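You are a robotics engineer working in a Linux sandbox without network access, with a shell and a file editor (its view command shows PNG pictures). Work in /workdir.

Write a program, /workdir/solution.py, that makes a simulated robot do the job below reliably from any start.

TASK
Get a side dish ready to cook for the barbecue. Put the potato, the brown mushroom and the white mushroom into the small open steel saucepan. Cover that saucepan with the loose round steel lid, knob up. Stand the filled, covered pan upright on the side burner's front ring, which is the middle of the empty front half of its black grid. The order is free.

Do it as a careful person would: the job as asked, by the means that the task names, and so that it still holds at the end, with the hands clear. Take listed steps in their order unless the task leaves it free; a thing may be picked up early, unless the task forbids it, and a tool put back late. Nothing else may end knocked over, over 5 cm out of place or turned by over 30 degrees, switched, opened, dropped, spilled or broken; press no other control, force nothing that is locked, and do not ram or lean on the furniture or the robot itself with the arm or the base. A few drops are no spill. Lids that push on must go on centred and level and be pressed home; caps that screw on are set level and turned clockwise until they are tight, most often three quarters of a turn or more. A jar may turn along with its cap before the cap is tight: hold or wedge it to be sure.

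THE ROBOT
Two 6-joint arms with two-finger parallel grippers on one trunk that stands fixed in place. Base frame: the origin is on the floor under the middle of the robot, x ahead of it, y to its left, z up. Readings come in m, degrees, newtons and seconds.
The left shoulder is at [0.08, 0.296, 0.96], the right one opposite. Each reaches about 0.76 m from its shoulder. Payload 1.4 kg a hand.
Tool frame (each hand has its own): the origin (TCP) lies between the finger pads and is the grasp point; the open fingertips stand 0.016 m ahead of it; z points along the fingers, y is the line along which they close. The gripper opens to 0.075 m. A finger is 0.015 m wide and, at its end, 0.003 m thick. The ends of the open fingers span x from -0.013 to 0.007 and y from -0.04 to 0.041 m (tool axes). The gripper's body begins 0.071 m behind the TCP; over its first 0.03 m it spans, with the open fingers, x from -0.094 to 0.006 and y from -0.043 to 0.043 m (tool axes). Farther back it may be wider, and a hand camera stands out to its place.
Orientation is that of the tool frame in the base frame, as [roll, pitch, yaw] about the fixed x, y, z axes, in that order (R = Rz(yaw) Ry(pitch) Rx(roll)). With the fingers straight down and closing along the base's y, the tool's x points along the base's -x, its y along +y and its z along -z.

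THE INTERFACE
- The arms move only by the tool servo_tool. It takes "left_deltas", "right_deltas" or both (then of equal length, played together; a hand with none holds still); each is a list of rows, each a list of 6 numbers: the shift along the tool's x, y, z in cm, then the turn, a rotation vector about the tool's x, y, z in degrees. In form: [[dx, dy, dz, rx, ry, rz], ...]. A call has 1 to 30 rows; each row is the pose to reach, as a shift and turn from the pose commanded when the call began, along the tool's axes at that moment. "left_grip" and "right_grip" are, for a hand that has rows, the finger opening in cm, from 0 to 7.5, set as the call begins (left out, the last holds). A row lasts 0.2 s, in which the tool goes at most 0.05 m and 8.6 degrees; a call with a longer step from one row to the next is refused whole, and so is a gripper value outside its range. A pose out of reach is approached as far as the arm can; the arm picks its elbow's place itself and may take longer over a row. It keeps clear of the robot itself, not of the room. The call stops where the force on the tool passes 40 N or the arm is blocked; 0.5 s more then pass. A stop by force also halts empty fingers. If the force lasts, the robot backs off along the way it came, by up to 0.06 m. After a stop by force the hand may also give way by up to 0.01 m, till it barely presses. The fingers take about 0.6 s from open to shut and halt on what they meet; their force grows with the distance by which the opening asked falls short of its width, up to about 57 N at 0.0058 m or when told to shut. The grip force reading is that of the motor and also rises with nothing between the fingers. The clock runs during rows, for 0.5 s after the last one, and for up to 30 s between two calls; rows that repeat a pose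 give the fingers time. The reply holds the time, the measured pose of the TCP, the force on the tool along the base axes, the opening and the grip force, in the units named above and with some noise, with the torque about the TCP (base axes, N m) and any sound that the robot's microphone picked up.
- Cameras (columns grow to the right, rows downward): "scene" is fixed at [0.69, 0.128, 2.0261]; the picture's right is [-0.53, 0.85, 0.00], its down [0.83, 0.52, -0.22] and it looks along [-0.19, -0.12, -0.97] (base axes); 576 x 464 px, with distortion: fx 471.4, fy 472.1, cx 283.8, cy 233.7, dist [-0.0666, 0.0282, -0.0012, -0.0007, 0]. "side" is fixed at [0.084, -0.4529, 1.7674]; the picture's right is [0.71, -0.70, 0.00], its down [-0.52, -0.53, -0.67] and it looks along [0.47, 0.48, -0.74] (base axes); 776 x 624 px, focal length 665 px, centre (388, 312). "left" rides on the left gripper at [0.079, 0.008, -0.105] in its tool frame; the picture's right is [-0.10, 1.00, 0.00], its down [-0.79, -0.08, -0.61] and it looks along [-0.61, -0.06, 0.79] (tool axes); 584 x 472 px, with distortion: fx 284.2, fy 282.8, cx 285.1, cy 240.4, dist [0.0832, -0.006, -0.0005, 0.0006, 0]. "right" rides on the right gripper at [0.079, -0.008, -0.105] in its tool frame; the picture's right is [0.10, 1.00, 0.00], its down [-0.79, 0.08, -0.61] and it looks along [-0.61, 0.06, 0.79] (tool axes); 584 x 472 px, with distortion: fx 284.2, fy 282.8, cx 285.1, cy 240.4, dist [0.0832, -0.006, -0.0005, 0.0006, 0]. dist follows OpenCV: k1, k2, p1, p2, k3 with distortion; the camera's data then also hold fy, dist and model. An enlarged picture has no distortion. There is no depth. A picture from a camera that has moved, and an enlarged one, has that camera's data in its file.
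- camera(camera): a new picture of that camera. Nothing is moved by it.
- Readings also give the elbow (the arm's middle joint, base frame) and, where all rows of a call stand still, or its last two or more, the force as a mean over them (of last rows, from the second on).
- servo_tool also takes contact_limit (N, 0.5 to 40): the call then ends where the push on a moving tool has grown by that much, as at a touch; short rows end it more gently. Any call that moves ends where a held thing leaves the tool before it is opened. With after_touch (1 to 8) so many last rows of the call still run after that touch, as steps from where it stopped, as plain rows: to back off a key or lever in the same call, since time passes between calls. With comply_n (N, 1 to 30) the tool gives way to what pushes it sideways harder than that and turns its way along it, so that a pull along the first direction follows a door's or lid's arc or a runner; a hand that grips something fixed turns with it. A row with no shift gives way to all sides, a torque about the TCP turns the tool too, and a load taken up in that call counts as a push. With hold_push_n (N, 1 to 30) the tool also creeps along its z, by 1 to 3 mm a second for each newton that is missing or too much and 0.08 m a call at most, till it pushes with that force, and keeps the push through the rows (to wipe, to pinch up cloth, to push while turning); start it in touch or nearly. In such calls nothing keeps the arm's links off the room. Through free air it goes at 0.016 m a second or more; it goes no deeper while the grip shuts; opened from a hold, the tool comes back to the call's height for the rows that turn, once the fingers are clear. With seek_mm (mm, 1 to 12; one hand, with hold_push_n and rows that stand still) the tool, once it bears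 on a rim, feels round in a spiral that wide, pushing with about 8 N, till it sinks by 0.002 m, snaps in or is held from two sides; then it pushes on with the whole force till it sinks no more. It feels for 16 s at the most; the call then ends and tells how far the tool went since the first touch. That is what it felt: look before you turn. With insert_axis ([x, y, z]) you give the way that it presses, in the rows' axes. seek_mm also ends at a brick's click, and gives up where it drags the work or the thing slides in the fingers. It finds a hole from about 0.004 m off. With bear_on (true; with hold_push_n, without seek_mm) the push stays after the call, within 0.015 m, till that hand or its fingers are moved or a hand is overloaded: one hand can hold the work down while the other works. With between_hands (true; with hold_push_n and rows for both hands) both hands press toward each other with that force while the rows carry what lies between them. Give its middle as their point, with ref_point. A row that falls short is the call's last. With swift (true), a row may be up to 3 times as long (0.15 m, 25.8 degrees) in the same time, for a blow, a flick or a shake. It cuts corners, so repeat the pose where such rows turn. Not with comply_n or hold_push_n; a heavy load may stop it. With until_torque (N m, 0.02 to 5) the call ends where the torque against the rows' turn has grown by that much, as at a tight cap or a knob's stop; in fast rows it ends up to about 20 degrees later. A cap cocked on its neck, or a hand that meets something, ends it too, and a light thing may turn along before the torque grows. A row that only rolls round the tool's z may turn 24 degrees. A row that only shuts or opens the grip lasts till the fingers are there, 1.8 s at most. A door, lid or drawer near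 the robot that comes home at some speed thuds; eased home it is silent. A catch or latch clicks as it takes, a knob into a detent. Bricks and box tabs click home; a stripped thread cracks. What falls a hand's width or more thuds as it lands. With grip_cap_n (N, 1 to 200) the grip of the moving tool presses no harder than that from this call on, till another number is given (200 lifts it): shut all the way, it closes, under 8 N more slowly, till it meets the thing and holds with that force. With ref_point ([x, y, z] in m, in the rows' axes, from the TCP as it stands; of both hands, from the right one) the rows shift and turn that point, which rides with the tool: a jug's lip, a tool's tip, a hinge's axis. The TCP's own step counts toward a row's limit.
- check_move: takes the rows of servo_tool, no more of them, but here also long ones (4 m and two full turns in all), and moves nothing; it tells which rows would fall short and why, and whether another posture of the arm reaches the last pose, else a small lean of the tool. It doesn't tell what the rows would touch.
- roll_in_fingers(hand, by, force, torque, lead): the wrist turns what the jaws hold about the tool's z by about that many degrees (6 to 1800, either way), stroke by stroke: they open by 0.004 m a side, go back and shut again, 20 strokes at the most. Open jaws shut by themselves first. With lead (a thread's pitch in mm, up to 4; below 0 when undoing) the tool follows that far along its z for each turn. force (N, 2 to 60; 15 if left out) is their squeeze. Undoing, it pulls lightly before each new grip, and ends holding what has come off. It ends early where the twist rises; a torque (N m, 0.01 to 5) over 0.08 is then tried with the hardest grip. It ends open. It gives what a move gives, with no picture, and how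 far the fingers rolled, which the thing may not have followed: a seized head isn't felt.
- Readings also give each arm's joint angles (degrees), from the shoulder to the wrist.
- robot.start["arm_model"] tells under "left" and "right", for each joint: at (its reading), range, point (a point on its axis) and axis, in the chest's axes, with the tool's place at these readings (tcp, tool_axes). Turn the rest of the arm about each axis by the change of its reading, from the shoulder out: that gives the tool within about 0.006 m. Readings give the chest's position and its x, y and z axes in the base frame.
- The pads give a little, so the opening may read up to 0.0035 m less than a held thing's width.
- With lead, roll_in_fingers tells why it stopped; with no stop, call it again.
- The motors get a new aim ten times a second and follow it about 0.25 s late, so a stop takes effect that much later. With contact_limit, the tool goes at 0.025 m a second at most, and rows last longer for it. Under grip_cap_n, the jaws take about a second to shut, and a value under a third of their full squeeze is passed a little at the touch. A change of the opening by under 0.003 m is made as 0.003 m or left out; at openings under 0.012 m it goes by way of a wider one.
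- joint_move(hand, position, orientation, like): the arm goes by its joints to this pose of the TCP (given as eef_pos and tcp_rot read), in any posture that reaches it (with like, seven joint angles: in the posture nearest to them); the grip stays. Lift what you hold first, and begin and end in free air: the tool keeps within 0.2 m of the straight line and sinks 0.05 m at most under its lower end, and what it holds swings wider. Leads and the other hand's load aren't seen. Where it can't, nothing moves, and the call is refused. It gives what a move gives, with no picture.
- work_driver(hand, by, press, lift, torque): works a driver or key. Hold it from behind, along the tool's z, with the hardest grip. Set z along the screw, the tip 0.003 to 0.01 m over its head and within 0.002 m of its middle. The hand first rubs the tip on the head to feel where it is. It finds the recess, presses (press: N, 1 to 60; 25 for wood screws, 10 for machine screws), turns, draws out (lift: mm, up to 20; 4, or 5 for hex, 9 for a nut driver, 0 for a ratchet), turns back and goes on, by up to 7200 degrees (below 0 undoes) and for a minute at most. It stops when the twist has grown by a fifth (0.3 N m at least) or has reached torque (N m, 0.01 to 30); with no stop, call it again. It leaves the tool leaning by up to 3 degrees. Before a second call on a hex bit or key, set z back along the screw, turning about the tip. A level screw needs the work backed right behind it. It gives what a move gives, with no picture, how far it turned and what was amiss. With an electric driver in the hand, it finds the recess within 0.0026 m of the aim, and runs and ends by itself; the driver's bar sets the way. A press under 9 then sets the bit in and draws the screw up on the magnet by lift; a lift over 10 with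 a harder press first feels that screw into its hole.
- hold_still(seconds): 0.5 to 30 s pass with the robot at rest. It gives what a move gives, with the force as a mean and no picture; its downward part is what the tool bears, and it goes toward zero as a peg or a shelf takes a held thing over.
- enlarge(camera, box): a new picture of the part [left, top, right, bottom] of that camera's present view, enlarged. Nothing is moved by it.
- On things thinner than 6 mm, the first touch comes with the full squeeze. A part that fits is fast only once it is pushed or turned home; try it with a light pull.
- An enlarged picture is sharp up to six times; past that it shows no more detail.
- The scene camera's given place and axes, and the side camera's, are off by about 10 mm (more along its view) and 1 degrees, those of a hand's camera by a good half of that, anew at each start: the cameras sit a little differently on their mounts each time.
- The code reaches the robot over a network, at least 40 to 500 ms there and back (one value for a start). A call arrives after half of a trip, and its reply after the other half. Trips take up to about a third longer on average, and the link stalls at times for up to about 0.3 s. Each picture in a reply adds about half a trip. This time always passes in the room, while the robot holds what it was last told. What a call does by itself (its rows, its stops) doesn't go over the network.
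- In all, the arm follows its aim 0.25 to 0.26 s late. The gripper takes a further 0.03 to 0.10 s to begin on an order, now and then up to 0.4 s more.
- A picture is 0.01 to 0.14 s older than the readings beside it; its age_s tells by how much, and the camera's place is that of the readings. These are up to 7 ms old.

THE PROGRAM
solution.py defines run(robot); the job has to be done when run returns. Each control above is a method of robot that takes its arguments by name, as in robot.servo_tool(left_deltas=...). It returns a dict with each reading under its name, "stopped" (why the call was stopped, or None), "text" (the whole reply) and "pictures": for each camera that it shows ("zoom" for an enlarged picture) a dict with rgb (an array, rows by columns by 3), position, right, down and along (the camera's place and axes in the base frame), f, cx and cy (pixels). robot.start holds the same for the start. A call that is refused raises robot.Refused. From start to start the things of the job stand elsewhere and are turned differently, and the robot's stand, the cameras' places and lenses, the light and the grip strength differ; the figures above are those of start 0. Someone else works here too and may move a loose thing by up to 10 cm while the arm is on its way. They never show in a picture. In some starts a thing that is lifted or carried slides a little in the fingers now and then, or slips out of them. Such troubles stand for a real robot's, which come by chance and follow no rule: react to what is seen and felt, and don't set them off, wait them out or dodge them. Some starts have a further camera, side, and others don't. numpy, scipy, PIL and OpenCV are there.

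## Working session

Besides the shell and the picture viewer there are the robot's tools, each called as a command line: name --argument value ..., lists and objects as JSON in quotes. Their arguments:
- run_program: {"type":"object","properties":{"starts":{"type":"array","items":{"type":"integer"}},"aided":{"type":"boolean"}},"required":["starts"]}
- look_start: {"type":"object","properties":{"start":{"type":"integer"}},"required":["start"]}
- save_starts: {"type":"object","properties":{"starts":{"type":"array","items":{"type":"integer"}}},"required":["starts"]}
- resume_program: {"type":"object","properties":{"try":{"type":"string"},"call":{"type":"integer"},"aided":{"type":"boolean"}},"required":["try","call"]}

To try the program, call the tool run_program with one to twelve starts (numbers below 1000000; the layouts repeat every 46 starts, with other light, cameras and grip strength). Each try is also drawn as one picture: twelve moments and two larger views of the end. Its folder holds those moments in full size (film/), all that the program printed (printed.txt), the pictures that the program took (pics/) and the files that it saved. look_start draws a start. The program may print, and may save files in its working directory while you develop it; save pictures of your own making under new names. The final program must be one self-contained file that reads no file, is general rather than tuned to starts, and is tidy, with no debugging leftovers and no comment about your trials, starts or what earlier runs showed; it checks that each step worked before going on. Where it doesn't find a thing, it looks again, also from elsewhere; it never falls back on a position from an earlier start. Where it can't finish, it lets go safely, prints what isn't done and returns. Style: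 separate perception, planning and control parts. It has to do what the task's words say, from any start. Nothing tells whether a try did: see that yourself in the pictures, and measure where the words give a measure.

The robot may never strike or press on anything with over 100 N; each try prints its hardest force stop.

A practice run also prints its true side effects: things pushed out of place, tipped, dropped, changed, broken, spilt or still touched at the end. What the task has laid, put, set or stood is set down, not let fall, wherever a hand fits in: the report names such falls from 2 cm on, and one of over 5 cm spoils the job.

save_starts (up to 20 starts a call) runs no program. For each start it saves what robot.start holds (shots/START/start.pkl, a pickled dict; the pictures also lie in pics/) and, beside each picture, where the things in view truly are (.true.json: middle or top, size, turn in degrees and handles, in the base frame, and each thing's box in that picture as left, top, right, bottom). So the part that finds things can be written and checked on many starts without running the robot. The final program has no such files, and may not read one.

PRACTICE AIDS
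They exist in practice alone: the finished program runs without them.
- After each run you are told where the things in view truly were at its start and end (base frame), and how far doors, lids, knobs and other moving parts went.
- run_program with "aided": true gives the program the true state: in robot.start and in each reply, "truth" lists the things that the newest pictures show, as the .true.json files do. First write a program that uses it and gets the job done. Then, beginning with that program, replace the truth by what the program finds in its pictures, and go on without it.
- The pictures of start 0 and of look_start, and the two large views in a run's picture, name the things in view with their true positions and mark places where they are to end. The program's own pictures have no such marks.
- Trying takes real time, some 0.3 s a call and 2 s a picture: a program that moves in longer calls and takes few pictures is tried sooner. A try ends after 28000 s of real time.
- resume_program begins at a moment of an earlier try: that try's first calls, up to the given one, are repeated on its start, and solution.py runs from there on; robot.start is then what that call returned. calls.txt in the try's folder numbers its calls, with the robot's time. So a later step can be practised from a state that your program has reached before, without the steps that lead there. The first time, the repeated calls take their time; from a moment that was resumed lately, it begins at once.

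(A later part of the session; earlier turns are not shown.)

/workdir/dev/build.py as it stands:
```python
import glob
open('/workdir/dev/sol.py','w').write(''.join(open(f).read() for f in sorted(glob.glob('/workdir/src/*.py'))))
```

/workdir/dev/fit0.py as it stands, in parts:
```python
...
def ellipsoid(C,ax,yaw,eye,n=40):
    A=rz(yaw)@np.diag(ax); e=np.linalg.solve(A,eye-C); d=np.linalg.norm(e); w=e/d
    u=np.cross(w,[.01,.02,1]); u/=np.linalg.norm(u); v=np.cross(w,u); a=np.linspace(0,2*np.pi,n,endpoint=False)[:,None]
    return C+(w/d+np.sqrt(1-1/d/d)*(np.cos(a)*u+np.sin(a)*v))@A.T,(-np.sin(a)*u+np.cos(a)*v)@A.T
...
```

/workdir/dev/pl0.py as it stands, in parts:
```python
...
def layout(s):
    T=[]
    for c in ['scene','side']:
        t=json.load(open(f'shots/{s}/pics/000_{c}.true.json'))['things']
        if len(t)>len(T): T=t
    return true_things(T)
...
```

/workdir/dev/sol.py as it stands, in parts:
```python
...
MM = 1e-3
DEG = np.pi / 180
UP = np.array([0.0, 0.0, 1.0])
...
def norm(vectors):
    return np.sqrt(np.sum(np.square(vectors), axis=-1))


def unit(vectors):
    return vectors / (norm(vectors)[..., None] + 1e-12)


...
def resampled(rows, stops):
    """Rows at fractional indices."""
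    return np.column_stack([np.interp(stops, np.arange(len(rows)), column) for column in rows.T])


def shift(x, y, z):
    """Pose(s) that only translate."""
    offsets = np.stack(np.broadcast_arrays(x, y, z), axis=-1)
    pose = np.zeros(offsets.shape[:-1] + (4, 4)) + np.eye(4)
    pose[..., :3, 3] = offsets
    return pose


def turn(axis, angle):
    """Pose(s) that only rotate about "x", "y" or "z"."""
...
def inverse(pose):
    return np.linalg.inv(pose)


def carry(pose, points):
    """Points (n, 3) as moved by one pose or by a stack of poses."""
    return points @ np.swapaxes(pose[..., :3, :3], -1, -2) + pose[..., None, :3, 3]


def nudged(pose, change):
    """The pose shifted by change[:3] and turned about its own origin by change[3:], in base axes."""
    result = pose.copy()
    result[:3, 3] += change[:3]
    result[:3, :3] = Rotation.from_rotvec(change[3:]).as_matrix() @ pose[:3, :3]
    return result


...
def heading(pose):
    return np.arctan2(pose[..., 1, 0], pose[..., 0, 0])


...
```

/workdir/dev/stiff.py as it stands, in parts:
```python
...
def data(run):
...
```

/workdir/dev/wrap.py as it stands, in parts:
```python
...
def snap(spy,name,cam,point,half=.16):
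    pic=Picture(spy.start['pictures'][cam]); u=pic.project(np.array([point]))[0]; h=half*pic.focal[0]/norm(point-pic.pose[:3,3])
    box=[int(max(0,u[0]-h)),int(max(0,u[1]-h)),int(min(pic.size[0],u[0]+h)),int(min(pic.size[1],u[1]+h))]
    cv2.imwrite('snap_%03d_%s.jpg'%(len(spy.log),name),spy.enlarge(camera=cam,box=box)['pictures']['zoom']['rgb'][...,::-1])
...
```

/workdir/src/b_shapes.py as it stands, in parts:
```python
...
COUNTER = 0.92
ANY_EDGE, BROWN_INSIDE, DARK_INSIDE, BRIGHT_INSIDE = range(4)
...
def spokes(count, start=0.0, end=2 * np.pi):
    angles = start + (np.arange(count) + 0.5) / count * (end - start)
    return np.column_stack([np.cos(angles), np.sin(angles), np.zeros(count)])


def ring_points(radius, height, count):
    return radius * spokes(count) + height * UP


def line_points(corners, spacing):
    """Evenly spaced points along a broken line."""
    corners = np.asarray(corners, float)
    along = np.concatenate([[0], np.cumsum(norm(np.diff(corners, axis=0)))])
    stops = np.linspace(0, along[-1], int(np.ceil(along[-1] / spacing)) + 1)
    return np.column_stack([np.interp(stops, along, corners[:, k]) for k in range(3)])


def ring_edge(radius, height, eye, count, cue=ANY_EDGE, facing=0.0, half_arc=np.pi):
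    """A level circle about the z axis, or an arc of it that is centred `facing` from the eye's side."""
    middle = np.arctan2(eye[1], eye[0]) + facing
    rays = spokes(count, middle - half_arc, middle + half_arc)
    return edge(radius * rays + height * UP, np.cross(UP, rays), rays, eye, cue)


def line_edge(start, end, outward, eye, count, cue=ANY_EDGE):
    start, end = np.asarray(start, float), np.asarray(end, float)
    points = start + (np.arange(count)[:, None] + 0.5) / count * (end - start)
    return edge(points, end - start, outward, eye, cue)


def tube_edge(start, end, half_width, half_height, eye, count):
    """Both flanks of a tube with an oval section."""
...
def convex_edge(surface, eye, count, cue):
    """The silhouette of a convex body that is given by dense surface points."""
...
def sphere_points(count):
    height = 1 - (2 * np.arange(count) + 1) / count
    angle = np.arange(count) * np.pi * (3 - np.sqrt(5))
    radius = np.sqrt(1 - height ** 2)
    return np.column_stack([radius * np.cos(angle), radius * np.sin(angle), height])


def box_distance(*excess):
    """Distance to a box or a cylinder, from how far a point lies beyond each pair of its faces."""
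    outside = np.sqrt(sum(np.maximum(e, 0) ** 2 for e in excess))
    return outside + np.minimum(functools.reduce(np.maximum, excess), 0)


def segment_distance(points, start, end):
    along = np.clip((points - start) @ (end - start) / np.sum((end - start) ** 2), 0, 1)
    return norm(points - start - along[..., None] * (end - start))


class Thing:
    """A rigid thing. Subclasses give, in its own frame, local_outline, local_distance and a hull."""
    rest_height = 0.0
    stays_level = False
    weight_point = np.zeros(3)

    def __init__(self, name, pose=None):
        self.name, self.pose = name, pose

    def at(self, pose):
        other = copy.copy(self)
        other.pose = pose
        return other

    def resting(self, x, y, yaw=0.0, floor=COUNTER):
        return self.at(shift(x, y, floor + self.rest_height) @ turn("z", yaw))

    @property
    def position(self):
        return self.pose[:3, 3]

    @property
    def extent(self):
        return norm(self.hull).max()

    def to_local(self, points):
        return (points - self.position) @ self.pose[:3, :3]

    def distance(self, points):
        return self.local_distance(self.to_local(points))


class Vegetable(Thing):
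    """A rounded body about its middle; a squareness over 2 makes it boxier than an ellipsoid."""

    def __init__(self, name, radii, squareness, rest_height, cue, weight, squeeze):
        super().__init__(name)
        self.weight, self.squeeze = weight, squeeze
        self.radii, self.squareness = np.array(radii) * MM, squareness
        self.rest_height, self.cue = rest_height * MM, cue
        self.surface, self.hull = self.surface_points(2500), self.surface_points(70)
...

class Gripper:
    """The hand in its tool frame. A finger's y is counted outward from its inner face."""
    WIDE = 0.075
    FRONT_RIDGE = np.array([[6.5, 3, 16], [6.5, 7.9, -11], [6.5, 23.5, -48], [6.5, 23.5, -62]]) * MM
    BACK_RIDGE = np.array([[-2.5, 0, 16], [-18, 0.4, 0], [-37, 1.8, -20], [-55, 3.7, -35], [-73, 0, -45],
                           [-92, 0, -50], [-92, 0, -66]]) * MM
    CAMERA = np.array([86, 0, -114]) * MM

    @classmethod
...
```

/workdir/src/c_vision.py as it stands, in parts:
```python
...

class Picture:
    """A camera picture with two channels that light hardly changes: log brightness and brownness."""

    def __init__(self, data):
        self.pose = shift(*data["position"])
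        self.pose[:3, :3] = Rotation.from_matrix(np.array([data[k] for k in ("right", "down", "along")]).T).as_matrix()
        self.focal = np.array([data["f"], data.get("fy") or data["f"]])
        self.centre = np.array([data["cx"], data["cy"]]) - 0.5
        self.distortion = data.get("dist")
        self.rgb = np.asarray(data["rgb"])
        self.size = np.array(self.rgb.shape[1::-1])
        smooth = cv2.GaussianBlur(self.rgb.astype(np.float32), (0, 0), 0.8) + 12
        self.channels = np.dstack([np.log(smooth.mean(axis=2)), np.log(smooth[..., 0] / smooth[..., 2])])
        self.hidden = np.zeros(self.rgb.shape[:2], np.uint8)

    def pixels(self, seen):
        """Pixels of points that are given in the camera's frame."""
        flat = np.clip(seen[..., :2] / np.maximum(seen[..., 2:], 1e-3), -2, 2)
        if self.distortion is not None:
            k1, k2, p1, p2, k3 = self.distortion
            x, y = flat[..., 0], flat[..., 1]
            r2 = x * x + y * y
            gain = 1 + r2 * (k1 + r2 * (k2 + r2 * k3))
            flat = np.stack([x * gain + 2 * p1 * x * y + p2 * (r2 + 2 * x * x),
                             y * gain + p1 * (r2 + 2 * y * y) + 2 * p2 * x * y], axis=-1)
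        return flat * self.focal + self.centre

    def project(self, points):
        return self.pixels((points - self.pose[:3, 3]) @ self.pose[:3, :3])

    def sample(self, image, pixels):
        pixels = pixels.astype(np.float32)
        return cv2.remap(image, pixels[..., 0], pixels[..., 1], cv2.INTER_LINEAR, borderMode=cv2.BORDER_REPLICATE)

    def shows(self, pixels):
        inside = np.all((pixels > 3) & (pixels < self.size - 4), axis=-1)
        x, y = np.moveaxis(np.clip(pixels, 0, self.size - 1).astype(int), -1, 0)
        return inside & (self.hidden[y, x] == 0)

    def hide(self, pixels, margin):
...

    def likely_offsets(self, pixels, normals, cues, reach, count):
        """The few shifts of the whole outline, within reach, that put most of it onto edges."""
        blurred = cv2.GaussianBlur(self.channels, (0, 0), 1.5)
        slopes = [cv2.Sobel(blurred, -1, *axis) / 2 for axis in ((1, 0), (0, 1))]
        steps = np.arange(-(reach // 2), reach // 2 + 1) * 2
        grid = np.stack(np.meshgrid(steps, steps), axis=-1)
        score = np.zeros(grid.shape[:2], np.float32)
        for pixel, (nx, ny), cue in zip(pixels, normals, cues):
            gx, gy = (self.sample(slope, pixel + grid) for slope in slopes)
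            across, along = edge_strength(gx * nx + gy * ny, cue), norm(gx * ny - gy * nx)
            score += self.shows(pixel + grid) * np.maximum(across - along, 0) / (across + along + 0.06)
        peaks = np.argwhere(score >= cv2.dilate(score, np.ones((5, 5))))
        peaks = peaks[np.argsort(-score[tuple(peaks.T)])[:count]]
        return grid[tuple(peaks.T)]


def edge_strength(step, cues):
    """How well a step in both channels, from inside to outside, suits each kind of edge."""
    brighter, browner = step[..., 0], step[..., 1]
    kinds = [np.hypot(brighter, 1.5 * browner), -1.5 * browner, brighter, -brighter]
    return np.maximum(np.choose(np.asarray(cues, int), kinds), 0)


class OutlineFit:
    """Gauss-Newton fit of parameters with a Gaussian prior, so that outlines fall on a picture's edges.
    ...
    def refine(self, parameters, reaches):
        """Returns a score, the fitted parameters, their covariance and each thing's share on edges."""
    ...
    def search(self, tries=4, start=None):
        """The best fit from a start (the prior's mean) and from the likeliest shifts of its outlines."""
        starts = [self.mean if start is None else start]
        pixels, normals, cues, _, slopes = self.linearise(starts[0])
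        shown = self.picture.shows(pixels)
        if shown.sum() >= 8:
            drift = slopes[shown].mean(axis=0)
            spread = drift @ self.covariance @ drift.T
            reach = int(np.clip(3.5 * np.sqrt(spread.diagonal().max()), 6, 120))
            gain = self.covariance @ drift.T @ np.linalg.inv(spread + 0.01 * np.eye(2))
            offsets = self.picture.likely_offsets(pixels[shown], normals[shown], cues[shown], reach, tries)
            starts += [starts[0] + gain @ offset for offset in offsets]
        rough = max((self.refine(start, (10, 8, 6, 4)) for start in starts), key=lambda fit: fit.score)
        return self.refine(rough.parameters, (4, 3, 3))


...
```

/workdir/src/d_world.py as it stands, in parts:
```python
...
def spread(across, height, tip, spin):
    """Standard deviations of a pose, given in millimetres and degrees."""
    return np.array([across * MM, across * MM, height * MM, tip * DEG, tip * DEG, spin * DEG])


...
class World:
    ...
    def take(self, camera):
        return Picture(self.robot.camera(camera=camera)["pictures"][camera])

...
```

View /tmp/m.jpg

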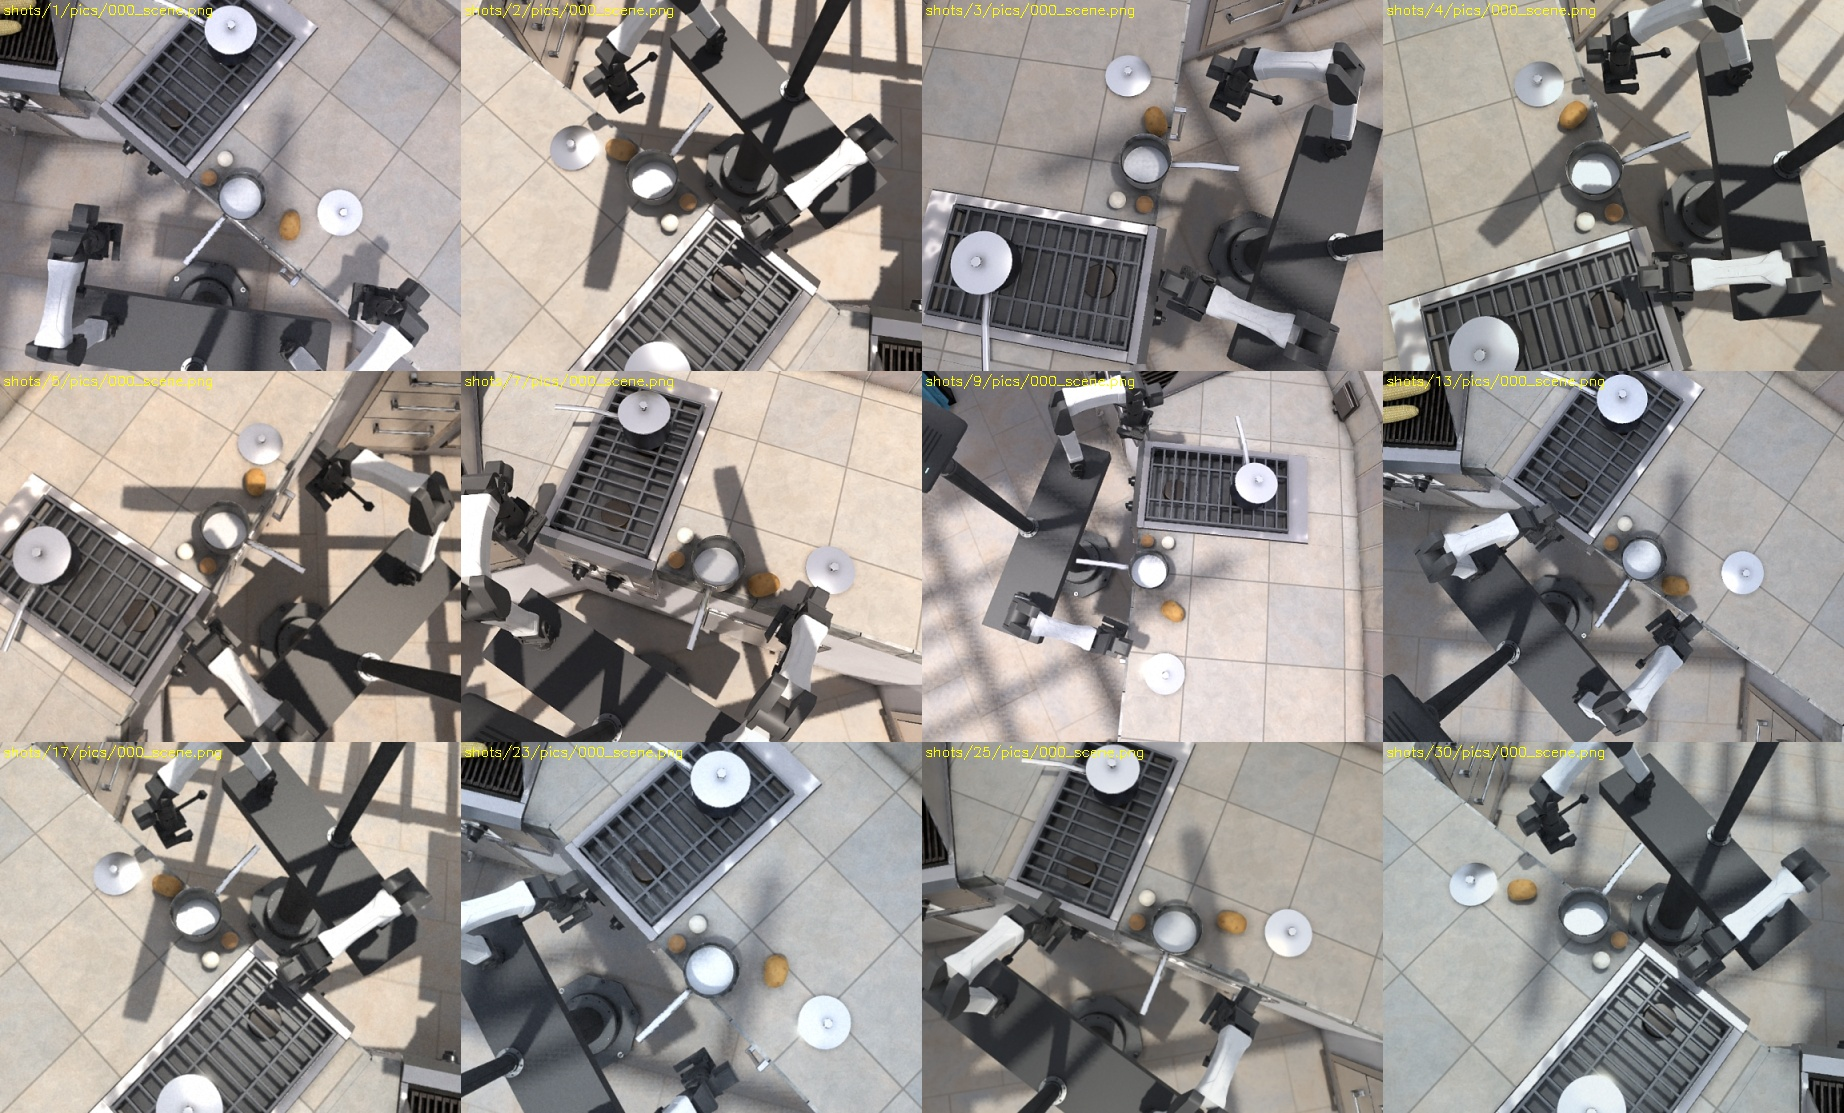

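```bash
cd /workdir; python3 - <<'EOF'
import re
p='src/b_shapes.py'; s=open(p).read()
a=s.index('class Thing:'); b=s.index('class Gripper:')
new='''class Thing:
    """A rigid thing. Subclasses give, in its own frame, local_outline, local_distance and a hull."""
    rest_height = 0.0
    stays_level = False
    weight_point = np.zeros(3)
    headings = (0.0,)
    brownness = (-np.inf, np.inf)

    def __init__(self, name, pose=None):
        self.name, self.pose = name, pose

    def at(self, pose):
        other = copy.copy(self)
        other.pose = pose
        return other

    def resting(self, x, y, yaw=0.0, floor=COUNTER):
        return self.at(shift(x, y, floor + self.rest_height) @ turn("z", yaw))

    @property
    def position(self):
        return self.pose[:3, 3]

    @property
    def extent(self):
        return norm(self.hull).max()

    def to_local(self, points):
        return (points - self.position) @ self.pose[:3, :3]

    def distance(self, points):
        return self.local_distance(self.to_local(points))

    def overlaps(self, other):
        return other.distance(carry(self.pose, self.hull)).min() < -7 * MM


class Vegetable(Thing):
    """A rounded body about its middle; a squareness over 2 makes it boxier than an ellipsoid."""

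    def __init__(self, name, brown):
        super().__init__(name)
        self.cue, self.brownness = (BROWN_INSIDE, (0.35, np.inf)) if brown else (ANY_EDGE, (-0.15, 0.3))
        self.surface = self.surface_points(2500)
        self.hull = np.vstack([self.surface_points(70), ring_points(0.008, -self.rest_height, 4)])
        self.width = 2 * self.radii[1]

    def grip_points(self, along):
        return (2 * along[:, None] - 1) * [self.radii[0] - self.radii[1], 0, 0]

    def grip_cost(self, tools):
        """Fingers that close on a slant make a round body roll in them."""
        return (tools[:, 2, 1] / 0.45) ** 2 + (tools[:, 0, 3] / 0.025) ** 2

    def gauge(self, scaled):
        length, girth = np.abs(scaled[..., 0]), norm(scaled[..., 1:])
        return (length ** self.squareness + girth ** self.squareness) ** (1 / self.squareness) + 1e-9

    def surface_points(self, count):
        rays = sphere_points(count)
        return rays / self.gauge(rays)[:, None] * self.radii

    def local_outline(self, eye):
        return convex_edge(self.surface, eye, 48, self.cue)

    def local_distance(self, points):
        scaled = points / self.radii
        gauge, girth = self.gauge(scaled), norm(scaled[..., 1:]) + 1e-9
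        lengthwise = (np.abs(scaled[..., 0]) / gauge) ** (self.squareness - 1) / self.radii[0]
        crosswise = (girth / gauge) ** (self.squareness - 1) * norm(scaled[..., 1:] / self.radii[1:]) / girth
        return (gauge - 1) / (np.hypot(lengthwise, crosswise) + 1e-9)


class Potato(Vegetable):
    radii, squareness, rest_height = np.array([45, 31.5, 26.5]) * MM, 2.6, 26.5 * MM
    weight, squeeze = 1.6, 25.0
    headings = np.arange(0, 180, 15) * DEG


class Mushroom(Vegetable):
    """The cap; the short stem under it only raises it."""
    radii, squareness, rest_height = np.array([24.7, 24.7, 18]) * MM, 2.0, 26 * MM
    weight, squeeze = 0.3, 6.0


class Lid(Thing):
    """The lid: its origin is the middle of its flat underside."""
    RIM, DOME, KNOB, KNOB_HEIGHT, KNOB_THICKNESS = np.array([74, 16.5, 14.2, 34.5, 9]) * MM
    hull = np.vstack([ring_points(RIM, 0, 36), ring_points(RIM / 2, 0, 8), [[0, 0, 0], [0, 0, 0.039]]])
    knob_surface = np.vstack([ring_points(r * MM, h * MM, 40) for r, h in ((14.2, 31), (14.2, 37), (12, 39), (7, 25))])
    dome_surface = np.vstack([ring_points(r * MM, (16.5 - 14.5 * (r / 74) ** 2) * MM, 120) for r in range(74, 0, -9)])
    width, stays_level, squeeze, weight = 2 * KNOB, True, 200.0, 1.8

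    def grip_points(self, along):
        return np.tile(self.KNOB_HEIGHT * UP, (len(along), 1))

    def grip_cost(self, tools):
        return (tools[:, 2, 1] / 0.25) ** 2

    def local_outline(self, eye):
        knob = convex_edge(self.knob_surface, eye, 20, ANY_EDGE)
        knob = knob[knob[:, 2] > 0.028]
        if eye[2] > 0.4 * norm(eye[:2]) - 0.012:
            return np.vstack([ring_edge(self.RIM, 1.5 * MM, eye, 56), knob])
        dome = convex_edge(self.dome_surface, eye, 72, ANY_EDGE)
        return np.vstack([ring_edge(self.RIM, 1.5 * MM, eye, 28, half_arc=1.1), dome[dome[:, 2] > 4 * MM], knob])

    def local_distance(self, points):
        radius, height = norm(points[..., :2]), points[..., 2]
        top = self.DOME - (self.DOME - 2 * MM) * np.minimum(radius / self.RIM, 1) ** 2
        knob = box_distance(radius - self.KNOB, np.abs(height - self.KNOB_HEIGHT) - self.KNOB_THICKNESS / 2)
        return np.minimum(box_distance(radius - self.RIM, np.maximum(height - top, -height)), knob)


class Pan(Thing):
    """The saucepan: its origin is under the middle of its base and its handle runs along x.

    Once the lid is on it, the two count as one thing; the weight is that of the filled and covered pan.
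    """
    RIM, WALL, BORE, HEIGHT, FLOOR = np.array([72, 69, 67, 86, 3]) * MM
    HANDLE = np.array([[69, 0, 68], [146, 0, 108], [258, 0, 128]]) * MM
    HANDLE_WIDTH, HANDLE_THICKNESS = 17 * MM, 8 * MM
    hull = np.vstack([ring_points(WALL, 0, 20), ring_points(RIM, HEIGHT, 20), line_points(HANDLE, 0.02)])
    width, stays_level, squeeze = HANDLE_WIDTH, True, 200.0
    weight, weight_point = 9.6, np.array([10, 0, 50]) * MM
    headings = np.arange(0, 360, 4) * DEG
    lid = None

    def grip_points(self, along):
        return resampled(self.HANDLE, 0.5 + 0.4 * along)

    def grip_cost(self, tools):
        """The fingers should close on the handle's flat faces, near the pan."""
        lengthwise = unit(self.HANDLE[1] - self.HANDLE[0])
        askew = np.sum(np.square(tools[:, :3, 1] @ np.array([lengthwise, [0, 1, 0]]).T / [0.1, 0.25]), axis=1)
        return askew + ((tools[:, 0, 3] - 0.105) / 0.03) ** 2

    def top_outline(self, eye):
        if self.lid is None:
            return ring_edge(self.RIM, self.HEIGHT - MM, eye, 64)
        rows = self.lid.local_outline(self.lid.to_local(eye))
        return np.column_stack([carry(self.lid.pose, rows[:, :3]), rows[:, 3:6] @ self.lid.pose[:3, :3].T, rows[:, 6]])

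    def local_outline(self, eye):
        root, bend, end = self.HANDLE
        section = self.HANDLE_WIDTH / 2, self.HANDLE_THICKNESS / 2
        rows = [self.top_outline(eye), tube_edge(0.8 * root + 0.2 * bend, bend, *section, eye, 8),
                tube_edge(bend, end, *section, eye, 10)]
        if norm(eye[:2]) > 0.6 * abs(eye[2]) + self.RIM:
            flank = np.arccos(self.WALL / norm(eye[:2]))
            rows.append(ring_edge(self.WALL - 3 * MM, 1.5 * MM, eye, 16, half_arc=0.7 * flank))
            for ray in spokes(2, -2 * flank, 2 * flank) @ turn("z", np.arctan2(eye[1], eye[0]))[:3, :3].T:
                rows.append(line_edge(self.WALL * ray + 0.012 * UP, self.WALL * ray + 0.075 * UP, ray, eye, 8))
        return np.vstack(rows)

    def local_distance(self, points):
        radius, height = norm(points[..., :2]), points[..., 2]
        parts = [box_distance(np.abs(radius - (self.BORE + self.RIM) / 2) - (self.RIM - self.BORE) / 2,
                              np.abs(height - self.HEIGHT / 2) - self.HEIGHT / 2),
                 box_distance(radius - self.WALL, np.abs(height) - self.FLOOR)]
        parts += [segment_distance(points, *self.HANDLE[k:k + 2]) - self.HANDLE_WIDTH / 2 for k in (0, 1)]
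        return np.minimum.reduce(parts + ([self.lid.distance(points)] if self.lid else []))


class Burner(Thing):
    """The side burner in its counter: the origin is the middle of the grid's top and x runs to its back."""
    rest_height = 28 * MM
    CROSS_BARS = np.linspace(-0.28, 0.28, 13)
    LONG_BARS = np.array([-0.15, -0.075, 0.075, 0.15])
    BAR = 8 * MM
    FRONT_RING = np.array([-0.172, -0.008, 0.0])
    COUNTER_EDGE = -0.31
    extent = np.inf
    headings = np.arange(-60, 90, 2.5) * DEG

    def local_outline(self, eye):
        """Both flanks of the bars of the grid's front half."""
        rows = []
        for side in (-1, 1):
            flank = side * self.BAR / 2
            rows += [line_edge([x + flank, -0.15, 0], [x + flank, 0.15, 0], [side, 0, 0], eye, 8, BRIGHT_INSIDE)
                     for x in self.CROSS_BARS[:7]]
            rows += [line_edge([-0.28, y + flank, 0], [0, y + flank, 0], [0, side, 0], eye, 6, BRIGHT_INSIDE)
                     for y in self.LONG_BARS]
        return np.vstack(rows)

    def local_distance(self, points):
        """To the grid, its steel frame, the counter, the control panel, the rear half and the grill."""
        x, y, z = np.moveaxis(points, -1, 0)
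        return np.minimum.reduce([box_distance(-0.286 - x, np.abs(y) - 0.156, z),
                                  box_distance(-0.32 - x, np.abs(y) - 0.195, z + 0.02),
                                  box_distance(self.COUNTER_EDGE - x, z + self.rest_height),
                                  box_distance(-0.42 - x, np.abs(y) - 0.2, z + 0.085),
                                  box_distance(0.04 - x, -0.1 - y, z - 0.17),
                                  np.maximum(0.53 * (x + 0.35) - 0.85 * (y - 0.32), -0.5 - x)])


def make_things():
    things = [Burner("side burner"), Pan("saucepan"), Lid("lid"), Potato("potato", brown=True),
              Mushroom("brown mushroom", brown=True), Mushroom("white mushroom", brown=False)]
    return {thing.name: thing for thing in things}


'''
open(p,'w').write(s[:a]+new+s[b:])

p='src/c_vision.py'; s=open(p).read()
a=s.index('class Picture:'); b=s.index('    def pixels(self, seen):')
s=s[:a]+'''class Picture:
    """A camera picture with two channels that light hardly changes: log brightness and brownness."""
    DIRECTIONS = 24

    def __init__(self, rgb, pose, focal, centre, distortion=None):
        self.rgb, self.pose, self.focal, self.centre, self.distortion = rgb, pose, focal, centre, distortion
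        self.size = np.array(rgb.shape[1::-1])
        smooth = cv2.GaussianBlur(rgb.astype(np.float32), (0, 0), 0.8) + 12
        self.channels = np.dstack([np.log(smooth.mean(axis=2)), np.log(smooth[..., 0] / smooth[..., 2])])
        blurred = cv2.GaussianBlur(self.channels, (0, 0), 1.5)
        self.slopes = [cv2.Sobel(blurred, -1, *axis)[::2, ::2] / 2 for axis in ((1, 0), (0, 1))]
        self.hidden = np.zeros(rgb.shape[:2], np.uint8)
        self.edge_maps = {}

    @classmethod
    def from_reply(cls, data):
        pose = shift(*data["position"])
        pose[:3, :3] = Rotation.from_matrix(np.array([data[k] for k in ("right", "down", "along")]).T).as_matrix()
        return cls(np.asarray(data["rgb"]), pose, np.array([data["f"], data.get("fy") or data["f"]]),
                   np.array([data["cx"], data["cy"]]) - 0.5, data.get("dist"))

    def from_above(self, low, high, pitch):
        """The part of the counter between two corners, as this camera would see it if it looked straight down."""
        x, y = np.meshgrid(np.arange(low[0], high[0], pitch), np.arange(high[1], low[1], -pitch))
        source = self.project(np.dstack([x, y, np.full(x.shape, COUNTER)]))
        eye = self.pose[:3, 3]
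        view = Picture(self.sample(self.rgb, source), shift(*eye) @ turn("x", np.pi), (eye[2] - COUNTER) / pitch,
                       np.array([eye[0] - low[0], high[1] - eye[1]]) / pitch)
        view.hidden[~self.shows(source)] = 1
        return view

'''+s[b:]
a=s.index('    def likely_offsets('); b=s.index('def edge_strength(')
s=s[:a]+'''    def edge_map(self, cue, direction):
        """At every second pixel, how clearly an edge of that kind faces that way, from 0 to 1."""
        if (cue, direction) not in self.edge_maps:
            angle = 2 * np.pi * direction / self.DIRECTIONS
            (gx, gy), nx, ny = self.slopes, float(np.cos(angle)), float(np.sin(angle))
            across, along = edge_strength(gx * nx + gy * ny, cue), norm(gx * ny - gy * nx)
            clear = np.maximum(across - along, 0) / (across + along + 0.06)
            self.edge_maps[cue, direction] = clear * (self.hidden[::2, ::2] == 0)
        return self.edge_maps[cue, direction]

    def likely_offsets(self, pixels, normals, cues, low, high, count):
        """The few shifts of a whole outline, between two limits, that put most of it onto edges, and their merit."""
        first, size = np.floor(np.asarray(low) / 2).astype(int), (np.subtract(high, low) / 2).astype(int) + 1
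        directions = np.round(np.arctan2(normals[:, 1], normals[:, 0]) / (2 * np.pi) * self.DIRECTIONS)
        score = np.zeros(size[::-1], np.float32)
        for (x, y), cue, direction in zip(np.round(pixels / 2).astype(int) + first, cues, directions):
            edges = self.edge_map(int(cue), int(direction) % self.DIRECTIONS)
            part = edges[max(y, 0):max(y + size[1], 0), max(x, 0):max(x + size[0], 0)]
            score[max(-y, 0):max(-y, 0) + part.shape[0], max(-x, 0):max(-x, 0) + part.shape[1]] += part
        rows, columns = np.nonzero((score >= cv2.dilate(score, np.ones((5, 5)))) & (score > 0.3 * score.max()))
        best = np.argsort(-score[rows, columns])[:count]
        return 2 * (np.column_stack([columns, rows])[best] + first), score[rows, columns][best] / len(pixels)

    def brownness(self, thing):
        """How much browner than most of the picture the inside of a thing's outline is."""
        pixels = self.project(carry(thing.pose, 0.5 * thing.hull))
        return np.median(self.sample(self.channels, pixels[None])[0, :, 1]) - np.median(self.channels[::4, ::4, 1])


'''+s[b:]
s=s.replace("offsets = self.picture.likely_offsets(pixels[shown], normals[shown], cues[shown], reach, tries)","offsets, _ = self.picture.likely_offsets(pixels[shown], normals[shown], cues[shown],\n                                                     [-reach] * 2, [reach] * 2, tries)")
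s=s.replace('''    kinds = [np.hypot(brighter, 1.5 * browner), -1.5 * browner, brighter, -brighter]
''','''    kinds = [np.hypot(brighter, 1.5 * browner), -1.5 * browner, brighter, -brighter]
''')
s+='''

def likely_places(view, thing, allowed, count):
    """The resting places of a thing at which its outline best suits a view from above."""
    middle = view.pose[:2, 3] + (view.size / 2 - view.centre) * [1, -1] * (view.pose[2, 3] - COUNTER) / view.focal
    found = []
    for yaw in thing.headings:
        trial = thing.resting(*middle, yaw)
        rows = trial.local_outline(trial.to_local(view.pose[:3, 3]))
        points = carry(trial.pose, rows[:, :3])
        pixels = view.project(points)
        normals = view.project(points + MM * rows[:, 3:6] @ trial.pose[:3, :3].T) - pixels
        pitch = np.array([1, -1]) * (view.pose[2, 3] - np.median(points[:, 2])) / view.focal
        offsets, merits = view.likely_offsets(pixels, normals, rows[:, 6], -view.size // 2, view.size // 2, 40)
        found += [(merit, thing.resting(*(middle + offset * pitch), yaw)) for offset, merit in zip(offsets, merits)]
    places = []
    for _, place in sorted(found, key=lambda pair: -pair[0]):
        if allowed(place) and all(norm(place.position - other.position) > 0.02 for other in places):
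            places.append(place)
            if len(places) == count:
                break
    return places


def fit_place(picture, thing):
    """A thing moved to where its outline lies best in a picture, and the share of it that lies on edges."""
    eye = inverse(picture.pose)
    fitter = OutlineFit(picture, [thing], lambda change: [eye @ nudged(thing.pose, change)], np.zeros(6),
                        np.diag(spread(15, 12, 0.5, 8) ** 2))
    fit = fitter.refine(np.zeros(6), (4, 3, 3))
    point, sight = thing.position + fit.parameters[:3], thing.position - picture.pose[:3, 3]
    level = point - sight * fit.parameters[2] / sight[2]
    return thing.resting(*level[:2], heading(thing.pose) + fit.parameters[5]), fit.support[0]
'''
open(p,'w').write(s)
EOF
sed -i 's/Picture(self.robot/Picture.from_reply(self.robot/' src/d_world.py; sed -i 's/Picture(spy/Picture.from_reply(spy/' dev/wrap.py; python3 dev/build.py
cat > dev/det0.py <<'EOF'
from pl0 import *
import sys
def load(s,cam='scene'): return Picture.from_reply(pickle.load(open(f'shots/{s}/start.pkl','rb'))['pictures'][cam])
if __name__=='__main__':
  for s in range(int(sys.argv[1]),int(sys.argv[2])):
    T=layout(s); pic=load(s); t0=time.time(); view=pic.from_above((.3,-.8),(1.1,.7),1.5*MM); out=[]
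    for n,th in make_things().items():
        P=likely_places(view,th,lambda p:th.brownness[0]<pic.brownness(p)<th.brownness[1] if isinstance(th,Vegetable) else True,4); F=[fit_place(pic,p) for p in P]
        out.append(n[:3]+' '+' '.join(('*%d' if norm(p.position-T[n].position)<.033 else '%d')%(100*k)+('(%d)'%(100*pic.brownness(p)) if isinstance(th,Vegetable) and (i==0 or norm(p.position-T[n].position)<.033) else '') for i,(p,k) in enumerate(F)))
    print(s,' | '.join(out),round(time.time()-t0,1))
EOF
(python3 dev/det0.py 0 18 > /tmp/a.txt & python3 dev/det0.py 18 36 > /tmp/b.txt; wait); cat /tmp/a.txt /tmp/b.txt
```

```text
0 sid *86 84 77 74 | sau *83 64 55 60 | lid *80 58 56 43 | pot *96(57) 33 34 *37(56) | bro *96(47) 44 37 | whi *98(1) 61 68 76 3.3
1 sid *91 *90 85 77 | sau *85 73 68 65 | lid *88 59 56 61 | pot *96(64) 35 37 *26(61) | bro *98(49) 41 48 | whi *99(4) 80 80 79 3.2
2 sid *82 60 70 56 | sau *81 62 59 63 | lid *73 59 46 42 | pot *93(44) *27(44) *30(42) | bro *98(38) 41 44 | whi *97(-7) 71 73 75 3.3
3 sid *95 95 89 81 | sau *79 50 44 35 | lid *81 66 54 46 | pot *85(61) *35(60) *30(60) *35(62) | bro *95(50) 48 39 | whi *96(4) 59 67 25 2.9
4 sid *90 89 86 76 | sau *85 69 66 60 | lid *81 59 47 53 | pot *80(63) 42 *27(61) *30(63) | bro *98(45) 40 47 | whi *98(-2) 68 29 77 2.6
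5 sid 94 *92 89 *78 | sau *78 69 51 52 | lid *79 52 41 38 | pot *84(63) 43 36 *40(63) | bro *97(44) 40 50 | whi *95(-11) 62 71 69 2.4
6 sid 84 *82 75 69 | sau *73 73 50 59 | lid *82 58 54 69 | pot *93(63) *32(63) *37(62) 36 | bro *97(41) 41 42 | whi *97(1) 58 64 67 4.5
7 sid *90 89 84 77 | sau *82 56 62 59 | lid *76 54 61 57 | pot *91(60) 36 *35(58) *39(58) | bro *97(47) 45 35 | whi *93(-7) 73 71 68 3.7
8 sid *85 82 73 79 | sau *84 *62 *62 57 | lid *76 61 62 50 | pot *95(56) 35 *32(56) 29 | bro *97(46) 43 39 | whi *98(3) 71 72 58 2.4
9 sid *87 *88 80 74 | sau *84 *73 49 67 | lid *76 58 56 62 | pot *92(62) *30(60) *34(58) | bro *97(47) 49 42 | whi *95(0) 61 68 64 3.2
10 sid *92 *92 86 79 | sau *82 57 64 50 | lid *82 51 52 47 | pot *94(57) *36(55) *27(58) *27(58) | bro *95(45) 41 35 | whi *93(-8) 61 68 61 3.3
11 sid *83 82 77 *71 | sau *74 *60 63 48 | lid 57 *70 62 64 | pot *90(51) *29(50) *30(50) *27(50) | bro *93(41) 43 37 | whi *98(-4) 74 80 66 3.2
12 sid *90 87 92 76 | sau *79 49 66 55 | lid *78 60 60 55 | pot *91(59) *31(58) *34(58) *36(60) | bro *97(46) 48 32 | whi *91(1) 51 79 66 2.4
13 sid 89 86 *90 *76 | sau 62 *67 56 48 | lid *76 65 64 45 | pot *87(59) *37(58) 40 32 | bro *93(49) 48 41 | whi *91(3) 79 80 77 2.4
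14 sid *85 83 81 73 | sau *83 51 58 58 | lid *77 57 58 60 | pot *95(52) *30(51) *30(51) 24 | bro *97(40) 45 39 | whi *94(0) 66 77 67 2.4
15 sid *86 82 78 74 | sau *78 62 42 *47 | lid *81 44 44 57 | pot *88(65) 35 38 *35(63) | bro *99(41) 48 38 | whi *97(2) 58 30 72 3.0
16 sid *91 90 85 78 | sau *84 43 *64 52 | lid *71 59 60 41 | pot *90(68) *38(65) *41(67) 32 | bro *97(46) 50 36 | whi *94(0) 68 76 46 3.1
17 sid *82 82 70 79 | sau *84 64 54 58 | lid *76 59 42 44 | pot *91(52) 31 *30(51) *28(52) | bro *97(42) 44 45 | whi *97(-4) 74 65 74 3.5
18 sid *89 *88 84 77 | sau *64 70 53 55 | lid *83 55 39 57 | pot *90(57) 35 *31(55) *30(55) | bro *97(46) 40 33 | whi *95(0) 66 57 72 2.3
19 sid *82 *82 73 73 | sau *82 *63 44 *60 | lid *77 56 50 52 | pot *88(53) 25 *31(53) 22 | bro *86(42) 39 45 | whi *96(-6) 70 79 79 2.3
20 sid *92 91 87 78 | sau *82 68 41 *57 | lid *87 63 56 54 | pot *93(63) *38(63) 37 *36(61) | bro *98(52) 43 37 | whi *99(5) 72 67 66 3.0
21 sid 85 88 *89 *75 | sau *81 72 51 54 | lid *71 53 61 60 | pot *92(57) 46 47 *39(57) | bro *97(44) 41 31 | whi *98(-10) 69 68 77 3.2
22 sid 91 *91 87 78 | sau *79 *53 63 *47 | lid *80 56 61 62 | pot *94(56) *37(57) 31 *36(54) | bro *97(45) 43 38 | whi *95(1) 76 74 73 3.0
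23 sid *88 87 82 75 | sau *92 *45 66 *45 | lid *82 61 51 56 | pot *91(63) *29(62) *22(65) | bro *98(48) 44 35 | whi *98(2) 76 80 57 4.2
24 sid *79 66 81 72 | sau *82 58 49 66 | lid *82 57 47 54 | pot *87(61) 33 *33(60) *22(61) | bro *74(43) 48 41 | whi *95(-3) 63 68 65 2.5
25 sid *91 90 87 77 | sau *81 *66 69 *55 | lid *81 57 44 47 | pot *90(65) *30(65) *27(63) *24(66) | bro *99(48) 41 46 | whi *98(4) 80 73 78 2.4
26 sid *81 81 72 74 | sau *82 65 60 59 | lid *84 65 62 38 | pot *98(51) *34(50) *30(53) | bro *97(38) 43 37 | whi *97(2) 61 80 60 2.4
27 sid *91 90 *76 87 | sau *83 68 51 53 | lid *76 50 53 60 | pot *92(59) *40(58) *31(58) 24 | bro *99(47) 43 38 | whi *98(2) 63 53 61 2.9
28 sid *92 92 89 78 | sau *84 45 43 48 | lid *74 53 48 41 | pot *91(62) 40 *34(61) *34(61) | bro *97(49) 43 35 | whi *95(-2) 71 66 63 2.4
29 sid *83 84 70 75 | sau *77 45 47 *50 | lid *79 56 53 64 | pot *89(60) *34(56) *31(66) *30(55) | bro *92(42) 44 48 | whi *94(-10) 36 64 68 3.9
30 sid *80 78 70 61 | sau *83 68 44 *61 | lid 80 67 54 50 | pot *88(62) 32 23 *27(61) | bro *97(46) 43 35 | whi *98(1) 75 71 68 2.7
31 sid *81 72 77 62 | sau 61 *81 50 66 | lid *75 61 48 42 | pot *91(52) 31 23 *27(52) | bro *97(39) 43 44 | whi *98(1) 75 76 73 2.2
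32 sid *91 90 86 77 | sau *77 *74 71 54 | lid *79 53 32 57 | pot *94(56) 36 *36(57) *31(54) | bro *98(44) 44 37 | whi *97(3) 72 77 65 2.4
33 sid 91 *90 87 76 | sau *81 73 *51 46 | lid *82 51 42 55 | pot *92(61) *36(60) *41(62) 34 | bro *99(49) 43 36 | whi *99(2) 75 44 67 2.3
34 sid *91 *90 84 78 | sau *81 50 *57 63 | lid *81 49 48 58 | pot *92(63) *38(62) *27(61) *26(65) | bro *95(44) 45 36 | whi *97(-4) 67 65 66 2.4
35 sid *84 *86 78 74 | sau *81 *56 55 54 | lid *79 55 62 44 | pot *94(64) *30(61) *29(63) 28 | bro *95(42) 44 39 | whi *95(-1) 67 53 70 3.3
```

```bash
cd /workdir; cat > dev/det1.py <<'EOF'
from det0 import *
for s in range(36):
    T=layout(s); pic=load(s); view=pic.from_above((.3,-.8),(1.1,.7),1.5*MM); W=make_things()
    P=likely_places(view,W['side burner'],lambda p:True,1); b,k=fit_place(pic,P[0]); pitch=.28/6; m=[]
    for g in range(-4,5):
        x0=-.28+g*pitch
        rows=np.vstack([line_edge([x0+.008,y+sd*.004,0],[x0+pitch-.008,y+sd*.004,0],[0,sd,0],b.to_local(view.pose[:3,3]),4,BRIGHT_INSIDE) for y in Burner.LONG_BARS for sd in(-1,1)])
        pts=carry(b.pose,rows[:,:3]); px=view.project(pts); nn=view.project(pts+MM*rows[:,3:6]@b.pose[:3,:3].T)-px
        r=view.likely_offsets(px,nn,rows[:,6],[0,0],[0,0],1)[1]; m.append(r[0] if len(r) else 0)
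    w=T['white mushroom']; wp=min([fit_place(pic,p)[0] for p in likely_places(view,w,lambda p:True,6)],key=lambda p:norm(p.position-w.position))
    px=pic.project(carry(wp.pose,.5*wp.hull)); br=np.median(pic.sample(pic.channels,px[None])[0,:,0])-np.median(pic.channels[...,0])
    print(s,(T['side burner'].to_local(b.position)/MM).round()[:2],(100*np.array(m)).round(),round(br,2),(T['side burner'].to_local(wp.position)/MM-T['side burner'].to_local(w.position)/MM).round()[:2])
EOF
python3 dev/det1.py
```

```text
0 [5. 1.] [ 1.  5.  1.  0. 63. 61. 58. 60. 62.] 0.37 [3. 1.]
1 [-22.  18.] [ 4.  3.  2.  0. 58. 61. 59. 51. 55.] 0.41 [-20.  11.]
2 [6. 2.] [ 1.  5.  5.  1. 43. 52. 60. 58. 62.] 0.44 [ 3. -4.]
3 [-8.  2.] [ 5.  1.  5.  0. 42. 46. 46. 46. 47.] 0.4 [-6.  6.]
4 [-8.  9.] [ 0.  0.  8.  3. 56. 60. 53. 55. 57.] 0.4 [-8.  5.]
5 [68.  1.] [ 1.  5.  1. 63. 67. 66. 65. 66. 66.] 0.47 [22. -2.]
6 [ 31. -13.] [ 0.  1.  1. 66. 56. 60. 64. 59. 56.] 0.38 [-18.  -7.]
7 [4. 7.] [ 0.  3.  1.  2. 50. 51. 51. 52. 49.] 0.46 [0. 8.]
8 [-14. -18.] [ 2.  3.  4.  4. 58. 65. 59. 63. 62.] 0.37 [-17. -16.]
9 [19. -4.] [ 0.  0.  0. 54. 56. 58. 58. 61. 63.] 0.3 [-21.  -1.]
10 [-16.  -8.] [ 1.  0.  8.  1. 55. 61. 54. 48. 44.] 0.36 [-13.  -3.]
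11 [24. 12.] [ 6.  5.  7.  1. 54. 57. 58. 58. 58.] 0.27 [17. 11.]
12 [  2. -16.] [ 0.  1.  4.  2. 36. 39. 45. 44. 47.] 0.48 [  7. -11.]
13 [70. -4.] [ 6.  8.  0. 35. 41. 41. 41. 35. 37.] 0.41 [22.  8.]
14 [2. 3.] [ 4.  4.  1.  0. 62. 47. 47. 54. 58.] 0.44 [2. 7.]
15 [-5.  1.] [ 0.  4.  3.  0. 65. 61. 60. 58. 61.] 0.46 [-8.  2.]
16 [14. 12.] [ 0.  2.  1.  6. 59. 56. 56. 53. 52.] 0.52 [12. 15.]
17 [ -9. -10.] [ 0.  4.  6.  3. 54. 51. 55. 52. 59.] 0.36 [ -9. -10.]
18 [-26.  15.] [ 0.  4.  5.  1. 62. 66. 67. 62. 54.] 0.44 [-24.  18.]
19 [-23.  -9.] [ 0.  2.  2.  0. 66. 60. 62. 64. 64.] 0.28 [-20.  -8.]
20 [ 3. -9.] [ 0.  5.  1.  5. 55. 57. 51. 54. 54.] 0.44 [ 2. -7.]
21 [112.   0.] [ 1.  0. 53. 53. 55. 56. 59. 56. 53.] 0.41 [12. -3.]
22 [37. -2.] [ 0.  1.  1. 58. 63. 66. 62. 66. 64.] 0.59 [-3. -3.]
23 [ -4. -12.] [ 2.  1.  1.  1. 60. 61. 62. 58. 63.] 0.38 [  0. -13.]
24 [ 16. -26.] [ 1.  4.  7.  0. 38. 33. 38. 37. 37.] 0.34 [ 18. -16.]
25 [-9.  1.] [ 1.  2.  1.  0. 62. 66. 67. 58. 53.] 0.43 [-8.  2.]
26 [-6.  7.] [ 4.  7. 10.  0. 68. 45. 51. 48. 53.] 0.36 [-7.  5.]
27 [21. -1.] [ 0.  1.  6.  0. 57. 62. 63. 62. 62.] 0.42 [20. -4.]
28 [-9. -8.] [ 0.  1.  1.  1. 56. 64. 60. 64. 62.] 0.55 [-5. -6.]
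29 [  0. -14.] [ 5.  5. 18.  0. 55. 55. 58. 54. 59.] 0.58 [ 2. -8.]
30 [ 10. -23.] [ 1.  2.  7.  0. 55. 53. 62. 64. 63.] 0.34 [  9. -24.]
31 [-3. -8.] [ 0.  2.  0.  0. 55. 54. 60. 62. 61.] 0.36 [  2. -14.]
32 [12. -9.] [ 4.  0.  2.  0. 60. 61. 64. 60. 62.] 0.54 [11. -7.]
33 [ 44. -16.] [ 5.  3.  2. 57. 61. 59. 55. 53. 54.] 0.38 [ -5. -13.]
34 [-17. -10.] [ 4. 10.  4.  0. 64. 63. 65. 65. 64.] 0.47 [-14. -14.]
35 [ 26. -17.] [ 4.  3.  0. 57. 57. 58. 59. 59. 56.] 0.42 [-20. -10.]
```

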